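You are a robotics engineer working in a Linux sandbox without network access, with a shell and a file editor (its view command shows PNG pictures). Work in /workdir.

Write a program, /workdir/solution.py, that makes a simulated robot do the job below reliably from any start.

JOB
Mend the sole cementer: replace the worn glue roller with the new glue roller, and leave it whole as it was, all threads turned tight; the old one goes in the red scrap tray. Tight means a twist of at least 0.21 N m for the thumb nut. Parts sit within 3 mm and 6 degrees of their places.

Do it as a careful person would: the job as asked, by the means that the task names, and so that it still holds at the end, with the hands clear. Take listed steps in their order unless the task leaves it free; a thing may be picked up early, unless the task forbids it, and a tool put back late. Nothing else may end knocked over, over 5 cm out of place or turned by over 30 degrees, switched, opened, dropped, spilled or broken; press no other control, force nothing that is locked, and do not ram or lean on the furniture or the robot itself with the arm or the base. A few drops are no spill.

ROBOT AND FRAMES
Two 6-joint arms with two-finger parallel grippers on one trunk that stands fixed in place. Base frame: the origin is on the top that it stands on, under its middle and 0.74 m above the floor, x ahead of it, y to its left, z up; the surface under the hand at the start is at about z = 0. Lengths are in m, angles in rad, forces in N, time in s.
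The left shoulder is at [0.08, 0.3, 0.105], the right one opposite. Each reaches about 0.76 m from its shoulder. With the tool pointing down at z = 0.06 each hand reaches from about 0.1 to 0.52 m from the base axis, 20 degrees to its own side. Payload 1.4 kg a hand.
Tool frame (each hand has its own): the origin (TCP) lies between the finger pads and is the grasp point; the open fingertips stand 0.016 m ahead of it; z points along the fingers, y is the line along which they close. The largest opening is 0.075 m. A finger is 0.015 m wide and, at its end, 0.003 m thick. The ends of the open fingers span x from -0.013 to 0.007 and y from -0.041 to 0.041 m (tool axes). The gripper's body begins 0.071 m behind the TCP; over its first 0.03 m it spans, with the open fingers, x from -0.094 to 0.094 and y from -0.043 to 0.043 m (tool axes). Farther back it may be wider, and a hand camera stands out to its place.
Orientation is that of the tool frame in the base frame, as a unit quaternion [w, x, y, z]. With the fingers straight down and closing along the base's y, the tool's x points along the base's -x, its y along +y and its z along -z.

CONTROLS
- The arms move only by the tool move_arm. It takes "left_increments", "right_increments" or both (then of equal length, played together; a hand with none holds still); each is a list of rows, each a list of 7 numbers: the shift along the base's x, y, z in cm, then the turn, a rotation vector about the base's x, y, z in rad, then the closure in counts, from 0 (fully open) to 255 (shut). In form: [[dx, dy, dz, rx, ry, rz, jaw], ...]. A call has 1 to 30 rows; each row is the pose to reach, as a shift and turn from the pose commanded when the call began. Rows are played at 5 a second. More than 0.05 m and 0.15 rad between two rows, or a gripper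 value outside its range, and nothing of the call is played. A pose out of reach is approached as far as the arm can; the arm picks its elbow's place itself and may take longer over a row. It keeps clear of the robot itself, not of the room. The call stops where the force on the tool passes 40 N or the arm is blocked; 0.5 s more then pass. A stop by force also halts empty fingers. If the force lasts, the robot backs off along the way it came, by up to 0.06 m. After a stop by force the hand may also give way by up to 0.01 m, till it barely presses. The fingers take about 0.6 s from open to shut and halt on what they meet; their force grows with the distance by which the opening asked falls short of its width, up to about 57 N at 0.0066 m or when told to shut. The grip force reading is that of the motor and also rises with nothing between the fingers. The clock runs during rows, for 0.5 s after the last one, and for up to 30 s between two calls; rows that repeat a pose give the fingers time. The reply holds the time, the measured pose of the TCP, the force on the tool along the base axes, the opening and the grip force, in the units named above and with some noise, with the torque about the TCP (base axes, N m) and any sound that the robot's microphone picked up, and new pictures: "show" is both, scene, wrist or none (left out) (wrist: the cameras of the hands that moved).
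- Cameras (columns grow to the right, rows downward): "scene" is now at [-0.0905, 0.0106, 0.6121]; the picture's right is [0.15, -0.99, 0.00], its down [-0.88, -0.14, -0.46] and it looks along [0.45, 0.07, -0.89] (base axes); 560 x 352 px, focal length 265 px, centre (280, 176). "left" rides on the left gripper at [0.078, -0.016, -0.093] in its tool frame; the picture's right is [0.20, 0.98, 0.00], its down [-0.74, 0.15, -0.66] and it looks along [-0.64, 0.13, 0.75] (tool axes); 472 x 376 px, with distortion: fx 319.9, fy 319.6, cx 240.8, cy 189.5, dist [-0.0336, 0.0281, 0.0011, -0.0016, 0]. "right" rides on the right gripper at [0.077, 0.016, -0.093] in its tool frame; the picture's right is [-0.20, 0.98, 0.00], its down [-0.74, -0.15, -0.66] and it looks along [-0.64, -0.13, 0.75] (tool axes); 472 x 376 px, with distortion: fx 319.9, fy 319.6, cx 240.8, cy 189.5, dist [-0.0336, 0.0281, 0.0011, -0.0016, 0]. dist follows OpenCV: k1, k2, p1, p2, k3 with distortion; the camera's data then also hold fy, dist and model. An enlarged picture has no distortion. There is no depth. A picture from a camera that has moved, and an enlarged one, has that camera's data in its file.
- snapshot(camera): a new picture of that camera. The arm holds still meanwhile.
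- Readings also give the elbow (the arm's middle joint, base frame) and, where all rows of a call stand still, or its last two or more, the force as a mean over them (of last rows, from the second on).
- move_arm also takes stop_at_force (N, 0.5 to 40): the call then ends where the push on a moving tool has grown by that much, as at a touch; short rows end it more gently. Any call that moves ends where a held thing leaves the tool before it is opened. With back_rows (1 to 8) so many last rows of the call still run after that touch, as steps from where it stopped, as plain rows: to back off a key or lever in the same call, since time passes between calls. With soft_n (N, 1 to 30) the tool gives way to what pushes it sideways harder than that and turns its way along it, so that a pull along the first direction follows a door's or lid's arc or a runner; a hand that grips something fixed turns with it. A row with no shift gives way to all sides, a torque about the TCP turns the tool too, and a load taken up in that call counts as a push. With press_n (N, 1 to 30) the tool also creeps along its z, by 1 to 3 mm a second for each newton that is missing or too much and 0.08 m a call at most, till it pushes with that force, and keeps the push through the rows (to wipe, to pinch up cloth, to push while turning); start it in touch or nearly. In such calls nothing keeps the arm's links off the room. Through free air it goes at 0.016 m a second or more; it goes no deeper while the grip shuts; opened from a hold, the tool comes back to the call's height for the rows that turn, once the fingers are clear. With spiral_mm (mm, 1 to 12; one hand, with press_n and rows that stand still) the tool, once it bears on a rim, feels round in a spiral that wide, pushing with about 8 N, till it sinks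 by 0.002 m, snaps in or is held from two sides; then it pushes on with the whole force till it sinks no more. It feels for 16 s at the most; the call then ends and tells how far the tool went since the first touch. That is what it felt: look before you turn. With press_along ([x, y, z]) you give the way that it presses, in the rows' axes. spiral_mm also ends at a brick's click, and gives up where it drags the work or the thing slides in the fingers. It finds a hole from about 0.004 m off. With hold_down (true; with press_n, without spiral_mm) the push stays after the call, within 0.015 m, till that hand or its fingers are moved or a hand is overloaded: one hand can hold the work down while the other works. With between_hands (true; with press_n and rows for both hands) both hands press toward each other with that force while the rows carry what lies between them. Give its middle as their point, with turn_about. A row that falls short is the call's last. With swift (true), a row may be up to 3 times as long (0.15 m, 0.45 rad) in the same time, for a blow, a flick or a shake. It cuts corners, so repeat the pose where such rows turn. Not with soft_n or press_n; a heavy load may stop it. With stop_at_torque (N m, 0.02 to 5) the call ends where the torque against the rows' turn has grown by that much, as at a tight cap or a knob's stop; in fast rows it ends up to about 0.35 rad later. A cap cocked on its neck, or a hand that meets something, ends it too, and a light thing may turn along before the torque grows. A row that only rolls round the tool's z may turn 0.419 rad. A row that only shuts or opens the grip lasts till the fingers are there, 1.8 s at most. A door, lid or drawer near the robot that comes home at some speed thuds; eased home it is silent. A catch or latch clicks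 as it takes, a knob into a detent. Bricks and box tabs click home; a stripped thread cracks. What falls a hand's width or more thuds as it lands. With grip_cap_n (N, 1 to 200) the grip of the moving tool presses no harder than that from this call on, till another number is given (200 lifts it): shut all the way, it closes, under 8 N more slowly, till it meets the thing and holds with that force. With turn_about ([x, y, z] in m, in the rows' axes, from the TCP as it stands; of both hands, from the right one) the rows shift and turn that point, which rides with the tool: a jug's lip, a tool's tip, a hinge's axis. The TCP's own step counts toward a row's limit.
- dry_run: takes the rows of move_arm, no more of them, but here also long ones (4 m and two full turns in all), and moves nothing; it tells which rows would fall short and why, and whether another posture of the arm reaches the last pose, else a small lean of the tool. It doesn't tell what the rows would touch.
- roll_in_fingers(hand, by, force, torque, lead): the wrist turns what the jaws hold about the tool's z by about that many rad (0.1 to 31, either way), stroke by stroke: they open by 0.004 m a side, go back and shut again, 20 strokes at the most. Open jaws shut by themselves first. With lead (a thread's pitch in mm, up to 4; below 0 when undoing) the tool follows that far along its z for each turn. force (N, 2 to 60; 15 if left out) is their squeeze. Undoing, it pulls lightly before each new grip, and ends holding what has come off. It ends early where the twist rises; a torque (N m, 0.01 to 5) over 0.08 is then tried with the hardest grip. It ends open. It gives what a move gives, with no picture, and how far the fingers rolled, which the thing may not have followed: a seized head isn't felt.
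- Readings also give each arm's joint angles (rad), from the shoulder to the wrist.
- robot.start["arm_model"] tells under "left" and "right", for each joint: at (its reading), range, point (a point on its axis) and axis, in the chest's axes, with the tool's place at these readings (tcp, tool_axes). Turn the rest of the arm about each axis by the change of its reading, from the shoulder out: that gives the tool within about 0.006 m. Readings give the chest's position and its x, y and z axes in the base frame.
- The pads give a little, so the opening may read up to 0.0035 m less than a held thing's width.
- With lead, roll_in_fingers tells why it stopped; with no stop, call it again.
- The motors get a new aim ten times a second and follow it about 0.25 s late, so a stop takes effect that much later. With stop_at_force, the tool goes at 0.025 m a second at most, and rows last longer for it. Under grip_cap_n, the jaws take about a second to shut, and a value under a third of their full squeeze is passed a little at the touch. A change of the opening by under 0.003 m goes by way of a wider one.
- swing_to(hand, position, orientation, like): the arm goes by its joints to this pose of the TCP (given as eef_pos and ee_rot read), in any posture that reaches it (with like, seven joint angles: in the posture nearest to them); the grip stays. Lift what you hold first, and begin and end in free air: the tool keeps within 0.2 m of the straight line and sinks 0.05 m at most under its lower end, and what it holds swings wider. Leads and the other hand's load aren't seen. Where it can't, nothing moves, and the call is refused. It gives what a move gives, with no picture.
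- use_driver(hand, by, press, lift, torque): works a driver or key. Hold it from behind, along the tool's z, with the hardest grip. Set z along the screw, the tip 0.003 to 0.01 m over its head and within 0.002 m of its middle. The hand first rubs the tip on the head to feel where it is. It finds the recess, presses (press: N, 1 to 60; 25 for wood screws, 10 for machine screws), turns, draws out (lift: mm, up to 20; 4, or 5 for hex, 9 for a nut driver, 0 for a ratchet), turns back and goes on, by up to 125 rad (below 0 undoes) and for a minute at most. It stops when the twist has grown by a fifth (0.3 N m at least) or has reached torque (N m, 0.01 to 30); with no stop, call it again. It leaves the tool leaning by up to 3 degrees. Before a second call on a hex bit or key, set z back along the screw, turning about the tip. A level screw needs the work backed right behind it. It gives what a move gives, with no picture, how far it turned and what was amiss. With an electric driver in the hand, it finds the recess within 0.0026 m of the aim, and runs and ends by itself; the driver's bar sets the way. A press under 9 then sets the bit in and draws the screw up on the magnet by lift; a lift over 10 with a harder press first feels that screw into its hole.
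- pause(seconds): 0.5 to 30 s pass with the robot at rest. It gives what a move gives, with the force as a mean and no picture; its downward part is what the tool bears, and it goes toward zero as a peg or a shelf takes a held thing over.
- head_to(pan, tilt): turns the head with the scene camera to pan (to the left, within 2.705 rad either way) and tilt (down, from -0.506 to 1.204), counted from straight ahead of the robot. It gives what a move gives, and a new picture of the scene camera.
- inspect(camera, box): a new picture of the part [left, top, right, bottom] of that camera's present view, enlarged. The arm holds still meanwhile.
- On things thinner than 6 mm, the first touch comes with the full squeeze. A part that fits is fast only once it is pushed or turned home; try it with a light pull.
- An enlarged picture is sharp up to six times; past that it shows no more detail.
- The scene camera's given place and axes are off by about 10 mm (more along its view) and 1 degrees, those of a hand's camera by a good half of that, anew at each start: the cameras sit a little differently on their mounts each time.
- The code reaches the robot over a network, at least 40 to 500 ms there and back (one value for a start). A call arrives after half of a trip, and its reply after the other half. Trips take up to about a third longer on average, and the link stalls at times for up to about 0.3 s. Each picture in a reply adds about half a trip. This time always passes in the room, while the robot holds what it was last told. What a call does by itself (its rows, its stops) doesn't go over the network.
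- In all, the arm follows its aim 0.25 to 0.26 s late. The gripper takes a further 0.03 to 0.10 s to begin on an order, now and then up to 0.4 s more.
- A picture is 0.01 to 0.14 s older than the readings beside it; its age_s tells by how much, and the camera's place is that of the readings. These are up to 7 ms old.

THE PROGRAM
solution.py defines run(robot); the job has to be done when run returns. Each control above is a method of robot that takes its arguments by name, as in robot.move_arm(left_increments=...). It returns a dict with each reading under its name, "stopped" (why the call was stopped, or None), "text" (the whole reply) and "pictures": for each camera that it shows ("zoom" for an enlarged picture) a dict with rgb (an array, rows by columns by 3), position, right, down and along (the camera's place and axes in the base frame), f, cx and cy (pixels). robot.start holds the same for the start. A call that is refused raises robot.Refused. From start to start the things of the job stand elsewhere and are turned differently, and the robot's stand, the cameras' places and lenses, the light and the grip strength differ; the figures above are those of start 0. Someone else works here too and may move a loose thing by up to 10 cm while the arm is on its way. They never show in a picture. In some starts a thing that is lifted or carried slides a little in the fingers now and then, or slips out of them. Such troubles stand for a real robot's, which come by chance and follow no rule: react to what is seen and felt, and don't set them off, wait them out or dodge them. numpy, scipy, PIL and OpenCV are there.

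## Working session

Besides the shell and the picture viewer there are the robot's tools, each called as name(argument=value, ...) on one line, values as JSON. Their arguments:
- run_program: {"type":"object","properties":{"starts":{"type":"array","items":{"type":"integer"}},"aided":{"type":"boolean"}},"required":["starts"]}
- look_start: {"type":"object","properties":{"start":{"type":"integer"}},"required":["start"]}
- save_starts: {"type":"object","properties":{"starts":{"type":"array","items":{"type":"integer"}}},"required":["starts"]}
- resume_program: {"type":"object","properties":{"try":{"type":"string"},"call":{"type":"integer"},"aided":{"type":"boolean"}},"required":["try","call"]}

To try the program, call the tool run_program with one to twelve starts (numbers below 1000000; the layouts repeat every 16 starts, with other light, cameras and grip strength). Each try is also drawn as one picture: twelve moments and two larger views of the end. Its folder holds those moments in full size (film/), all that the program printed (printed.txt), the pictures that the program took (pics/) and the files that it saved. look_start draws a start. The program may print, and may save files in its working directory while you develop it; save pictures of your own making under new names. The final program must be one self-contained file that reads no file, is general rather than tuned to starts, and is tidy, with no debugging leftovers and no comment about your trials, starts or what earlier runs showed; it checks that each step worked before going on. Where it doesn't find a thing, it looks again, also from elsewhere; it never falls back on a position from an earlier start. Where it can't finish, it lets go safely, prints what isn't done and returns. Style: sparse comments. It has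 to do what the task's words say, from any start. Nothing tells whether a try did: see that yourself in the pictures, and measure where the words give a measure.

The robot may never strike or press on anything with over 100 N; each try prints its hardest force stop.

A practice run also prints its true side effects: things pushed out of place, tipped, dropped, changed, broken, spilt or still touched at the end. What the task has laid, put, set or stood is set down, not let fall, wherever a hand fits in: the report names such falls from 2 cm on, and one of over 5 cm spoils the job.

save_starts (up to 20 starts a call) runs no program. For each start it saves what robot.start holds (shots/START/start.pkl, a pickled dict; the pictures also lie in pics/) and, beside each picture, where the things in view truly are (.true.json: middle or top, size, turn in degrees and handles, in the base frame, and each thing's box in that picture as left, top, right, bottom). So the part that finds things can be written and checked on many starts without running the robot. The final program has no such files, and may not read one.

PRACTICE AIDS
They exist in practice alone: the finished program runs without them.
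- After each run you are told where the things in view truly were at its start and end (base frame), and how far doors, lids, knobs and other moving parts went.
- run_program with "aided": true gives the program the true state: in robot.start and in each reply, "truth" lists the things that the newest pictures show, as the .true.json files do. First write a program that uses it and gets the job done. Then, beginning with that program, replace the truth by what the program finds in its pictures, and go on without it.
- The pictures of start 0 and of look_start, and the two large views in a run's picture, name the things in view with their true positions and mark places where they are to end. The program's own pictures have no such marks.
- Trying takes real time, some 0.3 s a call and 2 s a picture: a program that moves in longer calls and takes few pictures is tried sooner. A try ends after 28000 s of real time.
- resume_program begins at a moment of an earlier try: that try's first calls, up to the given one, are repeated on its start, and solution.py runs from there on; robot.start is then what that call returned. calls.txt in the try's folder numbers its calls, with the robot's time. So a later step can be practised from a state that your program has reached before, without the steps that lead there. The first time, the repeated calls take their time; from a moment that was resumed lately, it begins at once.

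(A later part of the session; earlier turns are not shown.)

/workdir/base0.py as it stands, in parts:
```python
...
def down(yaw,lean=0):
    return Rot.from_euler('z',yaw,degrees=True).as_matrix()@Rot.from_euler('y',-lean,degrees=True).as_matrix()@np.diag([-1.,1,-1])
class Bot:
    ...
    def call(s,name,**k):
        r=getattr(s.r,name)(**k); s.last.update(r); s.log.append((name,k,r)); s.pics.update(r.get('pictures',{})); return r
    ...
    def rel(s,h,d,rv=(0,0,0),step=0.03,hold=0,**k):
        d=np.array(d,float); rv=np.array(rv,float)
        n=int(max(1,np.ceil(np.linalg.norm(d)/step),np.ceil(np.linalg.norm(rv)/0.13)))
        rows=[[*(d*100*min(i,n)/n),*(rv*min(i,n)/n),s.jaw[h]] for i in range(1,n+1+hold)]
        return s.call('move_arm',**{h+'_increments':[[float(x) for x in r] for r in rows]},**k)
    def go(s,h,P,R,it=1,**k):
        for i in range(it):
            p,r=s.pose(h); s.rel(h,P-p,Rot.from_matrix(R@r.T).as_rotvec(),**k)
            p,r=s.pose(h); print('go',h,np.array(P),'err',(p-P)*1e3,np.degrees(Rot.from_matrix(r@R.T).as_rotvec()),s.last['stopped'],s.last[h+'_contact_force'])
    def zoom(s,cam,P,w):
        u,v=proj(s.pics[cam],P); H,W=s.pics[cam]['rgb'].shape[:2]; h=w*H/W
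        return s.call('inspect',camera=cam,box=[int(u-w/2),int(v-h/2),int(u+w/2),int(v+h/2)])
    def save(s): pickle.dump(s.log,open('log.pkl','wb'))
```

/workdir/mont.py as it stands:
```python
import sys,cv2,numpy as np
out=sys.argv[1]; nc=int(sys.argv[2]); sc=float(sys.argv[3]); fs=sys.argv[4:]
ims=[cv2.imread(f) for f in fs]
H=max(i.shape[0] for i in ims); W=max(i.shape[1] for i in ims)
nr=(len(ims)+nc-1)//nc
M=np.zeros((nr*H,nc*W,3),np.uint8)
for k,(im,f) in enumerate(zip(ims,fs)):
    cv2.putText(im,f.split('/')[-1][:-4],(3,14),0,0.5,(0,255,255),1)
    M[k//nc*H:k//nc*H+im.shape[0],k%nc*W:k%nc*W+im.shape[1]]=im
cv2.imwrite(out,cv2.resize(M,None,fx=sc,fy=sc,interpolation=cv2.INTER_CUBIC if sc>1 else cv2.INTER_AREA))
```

View /workdir/tmp/a.png

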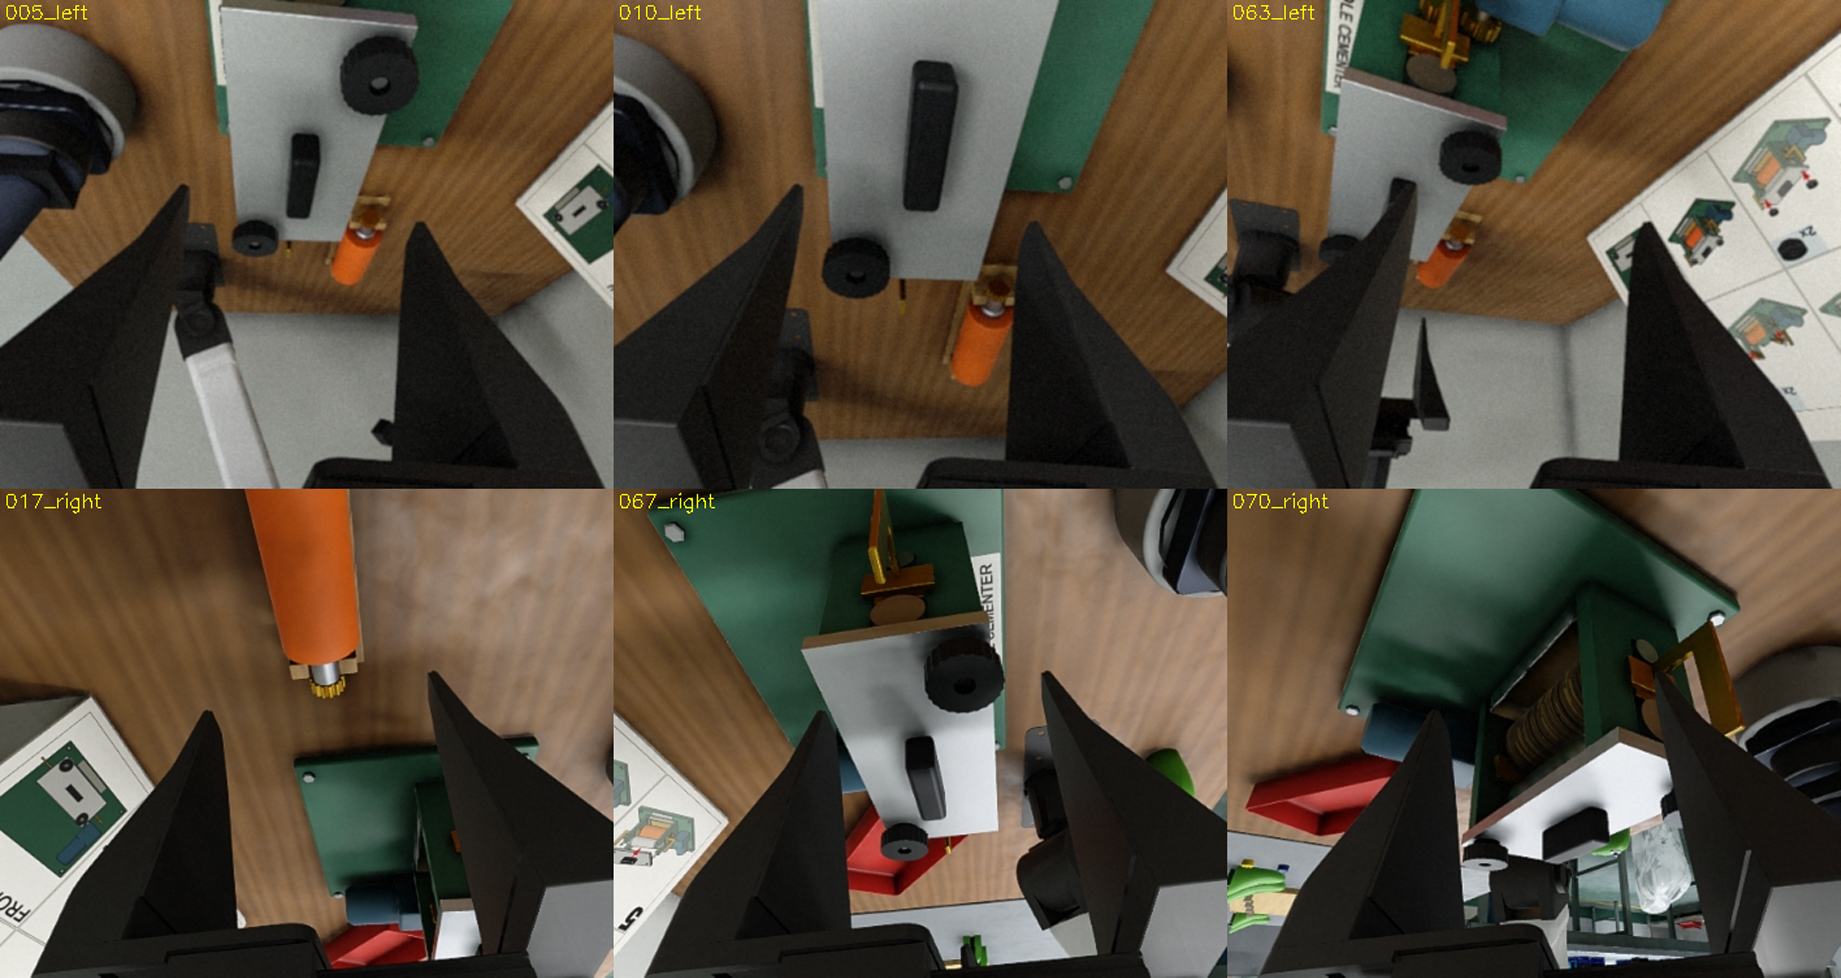

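View /workdir/tmp/b.png

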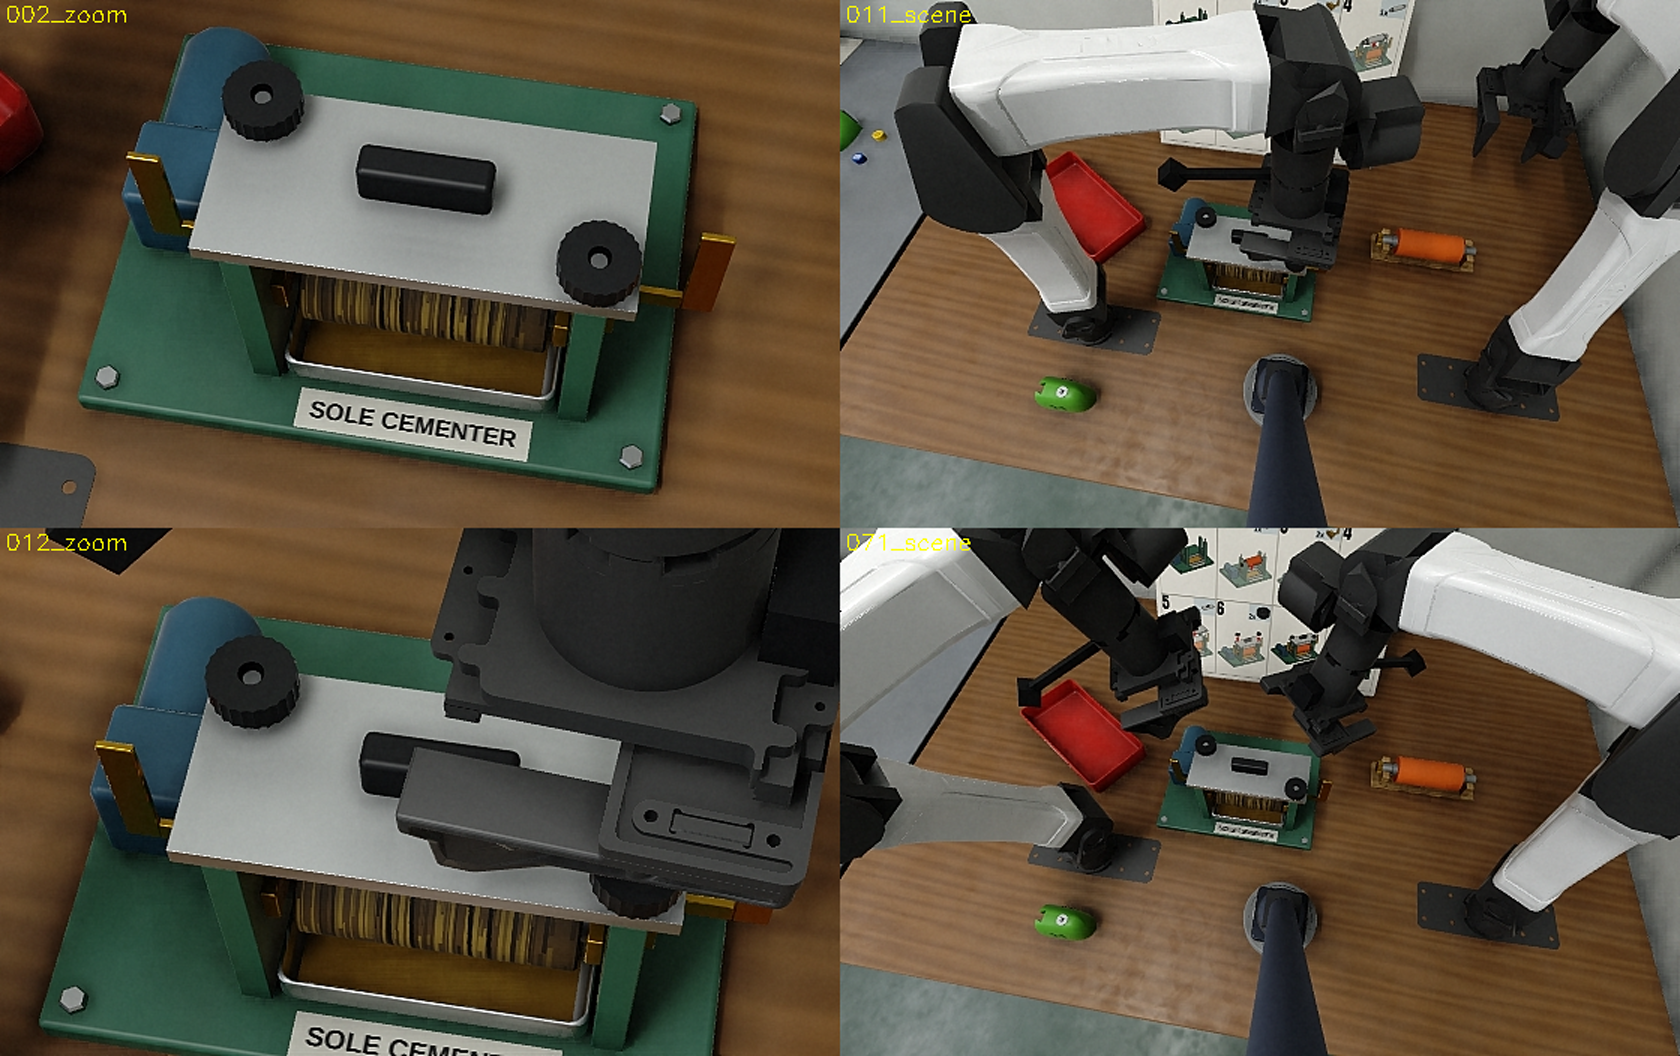

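```bash
cd /workdir; sed -i "s/            p,r=s.pose(h); print('go'.*/            if s.last['stopped'] or 'out of reach' in s.last['text']: print('go',h,P,s.last['stopped'],s.extra())/" base0.py; cat >> base0.py <<'E'
    def extra(s):
        import re
        return [l for l in s.last['text'].split('\n') if not re.match('(left_|right_|chest|time|head|left joints allow|right joints allow)',l)]
E
cat > exp.py <<'E'
def run(robot):
    b=Bot(robot)
    A=np.array
    try:
        b.call('head_to',pan=0.15,tilt=1.1)
        b.zoom('scene',[0.19,0.07,0.06],150*b.pics['scene']['f']/265)
        b.go('left',A([0.27,0.29,0.19]),down(-10,10))
        for P,yaw,lean in [((.175,.17,.2),-90,20),((.175,.17,.17),-90,0),((.175,.12,.175),-90,0),((.175,.09,.2),-90,15),((.14,.16,.19),-50,10),((.13,.09,.19),-20,10),((.25,.15,.19),-130,15),((.25,.1,.19),-150,20),((.175,.17,.2),-90,20)]:
            b.go('left',A(P),down(yaw,lean),hold=1,show='wrist')
        for d in ([.01,0,0],[-.02,0,0],[.01,0,0],[0,0.01,0],[0,-.02,0],[0,.01,0],[0,0,-.015],[0,0,.015]):
            b.rel('left',d,hold=1,show='wrist')
        b.jaw['left']=128; b.rel('left',[0,0,0],hold=3,show='wrist')
        b.jaw['left']=255; b.rel('left',[0,0,0],hold=3,show='wrist')
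        b.jaw['left']=0
        b.go('left',A([0.27,0.33,0.19]),down(-10,10))
        b.go('right',A([0.269,-0.206,0.17]),down(60,10))
        for P,yaw,lean in [((.175,-.03,.2),90,20),((.175,-.03,.17),90,2),((.175,.02,.19),90,10),((.175,.05,.2),90,20),((.14,-.02,.19),50,10),((.25,-.01,.19),120,20),((.175,-.03,.2),90,20)]:
            b.go('right',A(P),down(yaw,lean),hold=1,show='wrist')
    finally: b.save()
E
cat base0.py exp.py > solution.py
```

```text
(no output)
```

run_program(starts=[0,6,11,13], aided=true)

```text
start 0: the program ran to its end; ended at 50 s after 31 calls; force stops 0; side effects: none; picture: runs/005_start0/film.png
truly, at the start (base frame, m): new glue roller middle [0.269, -0.206, 0.03], turned -90.0 degrees; bridge plate middle [0.175, 0.07, 0.132], turned -90.0 degrees; gap block middle [0.175, -0.014, 0.094], turned -90.0 degrees; gap block middle [0.175, 0.154, 0.094], turned 90.0 degrees; thumb nut middle [0.151, 0.004, 0.134], turned -90.0 degrees; thumb nut middle [0.199, 0.136, 0.134], turned -90.0 degrees; worn glue roller middle [0.175, 0.074, 0.052], turned -90.0 degrees; red scrap tray top [0.262, 0.386, 0.004], turned -124.0 degrees; scrap tray middle [0.262, 0.386, 0.018], turned -124.0 degrees; leaflet middle [0.538, 0.087, 0.133], turned -90.0 degrees
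truly, at the end (base frame, m): new glue roller middle [0.269, -0.206, 0.03], turned -90.0 degrees; pressure roller middle [0.175, 0.07, 0.098], turned -90.0 degrees; bridge plate middle [0.175, 0.07, 0.132], turned -90.0 degrees; gap block middle [0.175, -0.014, 0.094], turned -90.0 degrees; gap block middle [0.175, 0.154, 0.094], turned 90.0 degrees; thumb nut middle [0.151, 0.004, 0.134], turned -90.0 degrees; thumb nut middle [0.199, 0.136, 0.134], turned -90.0 degrees; worn glue roller middle [0.175, 0.074, 0.052], turned -90.0 degrees; red scrap tray top [0.262, 0.386, 0.004], turned -124.0 degrees; scrap tray middle [0.262, 0.386, 0.018], turned -124.0 degrees; heel block middle [-0.05, 0.29, 0.032], turned 179.0 degrees; leaflet middle [0.538, 0.087, 0.133], turned -90.0 degrees
go left [0.25 0.15 0.19] None ['left hand out of reach, approached as far as the arm can: row 14 (row 14: joint 4 at its end (1 is at the shoulder); short by 0.009 m and 0.122 rad)']
go left [0.25 0.1  0.19] None ['left hand out of reach, approached as far as the arm can: row 1 (row 1: joint 4 at its end (1 is at the shoulder); short by 0.005 m and 0.07 rad)']

start 6: the program ran to its end; ended at 48 s after 31 calls; force stops 0; side effects: none; picture: runs/005_start6/film.png
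truly, at the start (base frame, m): new glue roller middle [0.269, -0.206, 0.03], turned -90.0 degrees; bridge plate middle [0.175, 0.07, 0.132], turned -90.0 degrees; gap block middle [0.175, -0.014, 0.094], turned -90.0 degrees; gap block middle [0.175, 0.154, 0.094], turned 90.0 degrees; thumb nut middle [0.151, 0.004, 0.134], turned -90.0 degrees; thumb nut middle [0.199, 0.136, 0.134], turned -90.0 degrees; worn glue roller middle [0.175, 0.074, 0.052], turned -90.0 degrees; red scrap tray top [0.281, 0.352, 0.004], turned -88.0 degrees; scrap tray middle [0.281, 0.352, 0.018], turned -88.0 degrees; leaflet middle [0.499, 0.072, 0.133], turned -86.0 degrees; heel block middle [-0.05, 0.29, 0.032], turned 179.0 degrees
truly, at the end (base frame, m): new glue roller middle [0.269, -0.206, 0.03], turned -90.0 degrees; pressure roller middle [0.175, 0.07, 0.098], turned -90.0 degrees; bridge plate middle [0.175, 0.07, 0.132], turned -90.0 degrees; gap block middle [0.175, -0.014, 0.094], turned -90.0 degrees; gap block middle [0.175, 0.154, 0.094], turned 90.0 degrees; thumb nut middle [0.151, 0.004, 0.134], turned -90.0 degrees; thumb nut middle [0.199, 0.136, 0.134], turned -90.0 degrees; worn glue roller middle [0.175, 0.074, 0.052], turned -90.0 degrees; red scrap tray top [0.281, 0.352, 0.004], turned -88.0 degrees; scrap tray middle [0.281, 0.352, 0.018], turned -88.0 degrees; leaflet middle [0.499, 0.072, 0.133], turned -86.0 degrees; heel block middle [-0.05, 0.29, 0.032], turned 179.0 degrees
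go left [0.25 0.15 0.19] None ['left hand out of reach, approached as far as the arm can: row 14 (row 14: joint 4 at its end (1 is at the shoulder); short by 0.008 m and 0.105 rad)']
go left [0.25 0.1  0.19] None ['left hand out of reach, approached as far as the arm can: row 1 (row 1: joint 4 at its end (1 is at the shoulder); short by 0.004 m and 0.07 rad)']

start 11: the program ran to its end; ended at 47 s after 31 calls; force stops 0; side effects: none; picture: runs/005_start11/film.png
truly, at the start (base frame, m): new glue roller middle [0.269, -0.206, 0.03], turned -90.0 degrees; bridge plate middle [0.175, 0.07, 0.132], turned -90.0 degrees; gap block middle [0.175, -0.014, 0.094], turned -90.0 degrees; gap block middle [0.175, 0.154, 0.094], turned 90.0 degrees; thumb nut middle [0.151, 0.004, 0.134], turned -90.0 degrees; thumb nut middle [0.199, 0.136, 0.134], turned -90.0 degrees; worn glue roller middle [0.175, 0.074, 0.052], turned -90.0 degrees; red scrap tray top [0.248, 0.392, 0.004], turned -81.0 degrees; scrap tray middle [0.248, 0.392, 0.018], turned -81.0 degrees; leaflet middle [0.503, 0.14, 0.133], turned -83.0 degrees; heel block middle [-0.05, 0.29, 0.032], turned 179.0 degrees
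truly, at the end (base frame, m): new glue roller middle [0.269, -0.206, 0.03], turned -90.0 degrees; pressure roller middle [0.175, 0.07, 0.098], turned -90.0 degrees; bridge plate middle [0.175, 0.07, 0.132], turned -90.0 degrees; gap block middle [0.175, -0.014, 0.094], turned -90.0 degrees; gap block middle [0.175, 0.154, 0.094], turned 90.0 degrees; thumb nut middle [0.151, 0.004, 0.134], turned -90.0 degrees; thumb nut middle [0.199, 0.136, 0.134], turned -90.0 degrees; worn glue roller middle [0.175, 0.074, 0.052], turned -90.0 degrees; red scrap tray top [0.248, 0.392, 0.004], turned -81.0 degrees; scrap tray middle [0.248, 0.392, 0.018], turned -81.0 degrees; leaflet middle [0.503, 0.14, 0.133], turned -83.0 degrees; heel block middle [-0.05, 0.29, 0.032], turned 179.0 degrees
go left [0.25 0.15 0.19] None ['left hand out of reach, approached as far as the arm can: row 14 (row 14: joint 4 at its end (1 is at the shoulder); short by 0.008 m and 0.105 rad)']
go left [0.25 0.1  0.19] None ['left hand out of reach, approached as far as the arm can: row 1 (row 1: joint 4 at its end (1 is at the shoulder); short by 0.005 m and 0.07 rad)']

start 13: the program ran to its end; ended at 56 s after 31 calls; force stops 0; side effects: none; picture: runs/005_start13/film.png
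truly, at the start (base frame, m): new glue roller middle [0.269, -0.206, 0.03], turned -90.0 degrees; bridge plate middle [0.175, 0.07, 0.132], turned -90.0 degrees; gap block middle [0.175, -0.014, 0.094], turned -90.0 degrees; gap block middle [0.175, 0.154, 0.094], turned 90.0 degrees; thumb nut middle [0.151, 0.004, 0.134], turned -90.0 degrees; thumb nut middle [0.199, 0.136, 0.134], turned -90.0 degrees; worn glue roller middle [0.175, 0.074, 0.052], turned -90.0 degrees; scrap tray middle [0.245, 0.425, 0.018], turned -73.0 degrees; leaflet middle [0.533, 0.007, 0.133], turned -86.0 degrees
truly, at the end (base frame, m): new glue roller middle [0.269, -0.206, 0.03], turned -90.0 degrees; pressure roller middle [0.175, 0.07, 0.098], turned -90.0 degrees; bridge plate middle [0.175, 0.07, 0.132], turned -90.0 degrees; gap block middle [0.175, -0.014, 0.094], turned -90.0 degrees; gap block middle [0.175, 0.154, 0.094], turned 90.0 degrees; thumb nut middle [0.151, 0.004, 0.134], turned -90.0 degrees; thumb nut middle [0.199, 0.136, 0.134], turned -90.0 degrees; worn glue roller middle [0.175, 0.074, 0.052], turned -90.0 degrees; red scrap tray top [0.245, 0.425, 0.004], turned -73.0 degrees; scrap tray middle [0.245, 0.425, 0.018], turned -73.0 degrees; heel block middle [-0.05, 0.29, 0.032], turned 179.0 degrees; leaflet middle [0.533, 0.007, 0.133], turned -86.0 degrees
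go left [0.25 0.15 0.19] None ['left hand out of reach, approached as far as the arm can: row 14 (row 14: joint 4 at its end (1 is at the shoulder); short by 0.008 m and 0.105 rad)']
go left [0.25 0.1  0.19] None ['left hand out of reach, approached as far as the arm can: row 1 (row 1: joint 4 at its end (1 is at the shoulder); short by 0.005 m and 0.07 rad)']
```

```bash
cd /workdir; ls -la --time-style=full-iso runs/*/log.pkl
```

```text
-rw-r--r-- 1 agent agent  8566108 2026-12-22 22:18:02.775626308 +0000 runs/004_start0/log.pkl
-rw-r--r-- 1 agent agent 16823122 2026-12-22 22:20:25.063632310 +0000 runs/005_start0/log.pkl
-rw-r--r-- 1 agent agent 16823466 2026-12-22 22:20:25.223632317 +0000 runs/005_start11/log.pkl
-rw-r--r-- 1 agent agent 16819947 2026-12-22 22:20:27.467632411 +0000 runs/005_start13/log.pkl
-rw-r--r-- 1 agent agent 16823513 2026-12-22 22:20:25.191632315 +0000 runs/005_start6/log.pkl
```

```bash
cd /workdir; df -h . | tail -1; d=runs/005_start6; ls $d/pics/*.png | wc -l; python3 mont.py tmp/a.png 4 1.0 $d/pics/{004_left,005_left,008_left,009_left,010_left,011_left,021_left,022_left,025_right,026_right,029_right,030_right}.png; python3 - <<'E'
import cv2
im=cv2.imread('/workdir/runs/005_start6/pics/002_zoom.png'); im=cv2.resize(im,None,fx=3,fy=3,interpolation=cv2.INTER_CUBIC); cv2.imwrite('/workdir/tmp/b.png',im)
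E
```

```text
/dev/vda        252G  1.5G   80G   2% /
31[ WARN:0@0.034] global loadsave.cpp:275 findDecoder imread_('runs/005_start6/pics/011_left.png'): can't open/read file: check file path/integrity
[ WARN:0@0.034] global loadsave.cpp:275 findDecoder imread_('runs/005_start6/pics/021_left.png'): can't open/read file: check file path/integrity
[ WARN:0@0.039] global loadsave.cpp:275 findDecoder imread_('runs/005_start6/pics/025_right.png'): can't open/read file: check file path/integrity
[ WARN:0@0.039] global loadsave.cpp:275 findDecoder imread_('runs/005_start6/pics/026_right.png'): can't open/read file: check file path/integrity
[ WARN:0@0.039] global loadsave.cpp:275 findDecoder imread_('runs/005_start6/pics/029_right.png'): can't open/read file: check file path/integrity
[ WARN:0@0.039] global loadsave.cpp:275 findDecoder imread_('runs/005_start6/pics/030_right.png'): can't open/read file: check file path/integrity
Traceback (most recent call last):
  File "/workdir/mont.py", line 4, in <module>
    H=max(i.shape[0] for i in ims); W=max(i.shape[1] for i in ims)
  File "/workdir/mont.py", line 4, in <genexpr>
    H=max(i.shape[0] for i in ims); W=max(i.shape[1] for i in ims)
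          ^^^^^^^
AttributeError: 'NoneType' object has no attribute 'shape'
```

View /workdir/tmp/a.png

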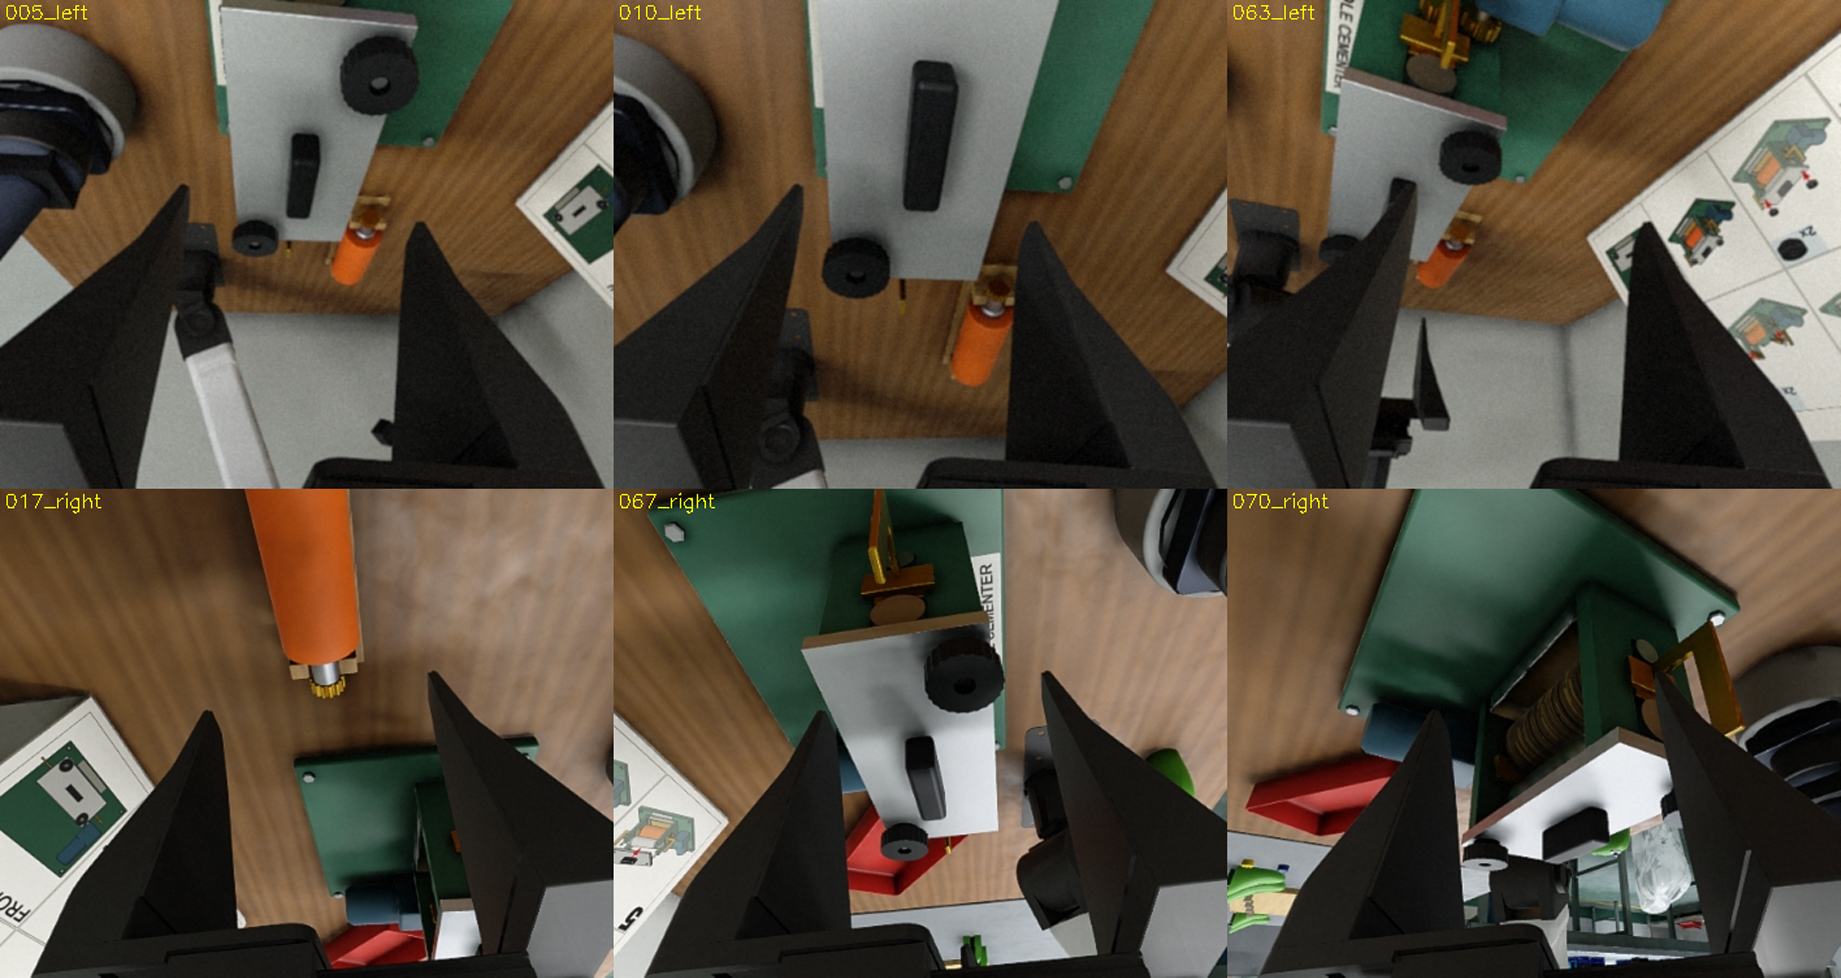

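View /workdir/tmp/b.png

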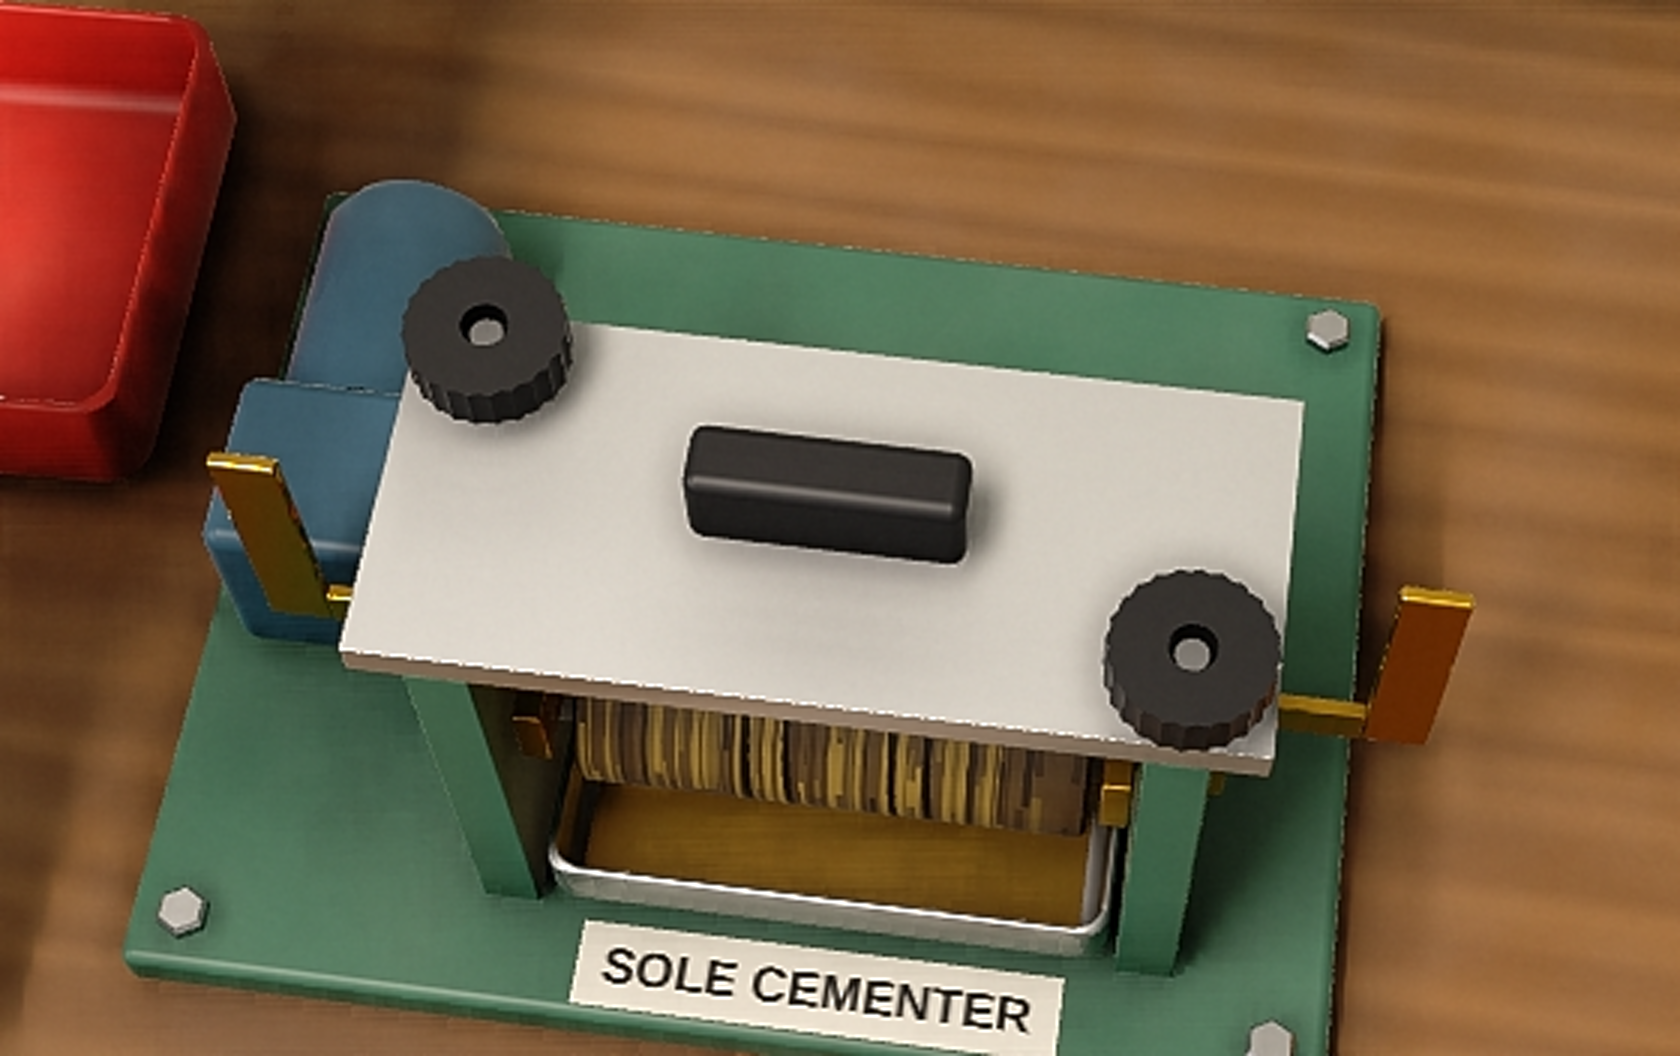

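```bash
cd /workdir; python3 - <<'E'
import pickle,numpy as np
from scipy.spatial.transform import Rotation as Rot
from scipy.optimize import least_squares
np.set_printoptions(precision=1,suppress=True)
L=pickle.load(open('runs/005_start6/log.pkl','rb'))
p=L[2][2]['pictures']['zoom']
R0=np.c_[p['right'],p['down'],p['along']]; t0=p['position']-[.175,.07,0]
P=np.array([[-.036,.082,.124],[-.036,-.082,.124],[.036,-.082,.124],[.024,.066,.141],[-.024,-.066,.141],[-.036,.082,.118],[-.036,-.082,.118]])
U=(np.array([[339,650],[1274,759],[1304,402],[484,326],[1193,646],[346,668],[1269,776]])+.5)/3
def pr(x,P):
    R=Rot.from_rotvec(x[:3]).as_matrix()@R0; c=(P-t0-x[3:])@R
    return c[:,:2]/c[:,2:]*p['f']+[p['cx'],p['cy']]
s=least_squares(lambda x:np.r_[(pr(x,P)-U).ravel()/.5,x[:3]/.015,x[3:]/.01],np.zeros(6)); x=s.x; print(s.fun)
def bp(u,v,z=None,X=None):
    R=Rot.from_rotvec(x[:3]).as_matrix()@R0; o=t0+x[3:]; d=R@[((u+.5)/3-p['cx'])/p['f'],((v+.5)/3-p['cy'])/p['f'],1]
    return (o+d*((z-o[2])/d[2] if z is not None else (X-o[0])/d[0]))*1e3
for n,u,v,z in [('b1',123,955,.01),('b2',1381,302,.01),('b3',327,193,.01),('bolt',181,909,.013),('bolt',1328,328,.013),('post',487,893,.01),('post',543,898,.01),('post',1116,970,.01),('post',1173,975,.01),('lab',585,921,.01),('lab',1063,979,.01),('lab',570,1002,.01),('h',693,425,.146),('h',972,455,.146),('h',684,478,.146),('tab',207,463,.124),('tab',272,469,.124),('tab',211,452,.124),('tab',1402,587,.124),('tab',1475,606,.124),('mot',246,379,.06),('mot',203,533,.06),('pan',549,862,.024),('pan',1112,935,.024)]: print(n,bp(u,v,z))
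print(bp(275,612,X=-.0015),bp(1425,743,X=-.0015),bp(1368,712,X=-.0015))
print(bp(1102,795,X=-.026),bp(1128,825,X=-.026),bp(514,722,X=-.026),bp(549,757,X=-.026))
E
```

```text
[ 0.6  1.8 -0.8  1.3 -0.2  0.8 -0.1 -1.9 -0.1 -1.   0.2 -0.3  0.4 -0.7
  0.9 -0.8 -1.1  1.8  0.3 -2. ]
b1 [-58.4 144.9  10. ]
b2 [ 134.6 -104.    10. ]
b3 [134.3 145.9  10. ]
bolt [-48.  134.5  13. ]
bolt [124.1 -92.1  13. ]
post [-35.3  72.5  10. ]
post [-34.9  60.6  10. ]
post [-35.4 -59.9  10. ]
post [-35.  -71.7  10. ]
lab [-38.8  51.   10. ]
lab [-38.8 -49.3  10. ]
lab [-56.6  50.7  10. ]
h [  5.   24.2 146. ]
h [  5.1 -24.7 146. ]
h [ -5.7  24.  146. ]
tab [ -1.5 114.6 124. ]
tab [ -1.2 102.6 124. ]
tab [  0.9 114.5 124. ]
tab [   0.4 -102.   124. ]
tab [  -1.8 -115.   124. ]
mot [ 53.1 134.8  60. ]
mot [ 16.1 134.8  60. ]
pan [-32.1  58.1  24. ]
pan [-33.2 -58.2  24. ]
[ -1.5 114.7  63.8] [  -1.5 -114.3   64.5] [  -1.5 -101.9   75.4]
[-26.  -53.3  77.6] [-26.  -58.8  64.7] [-26.   59.   79.5] [-26.   54.1  64.6]
```

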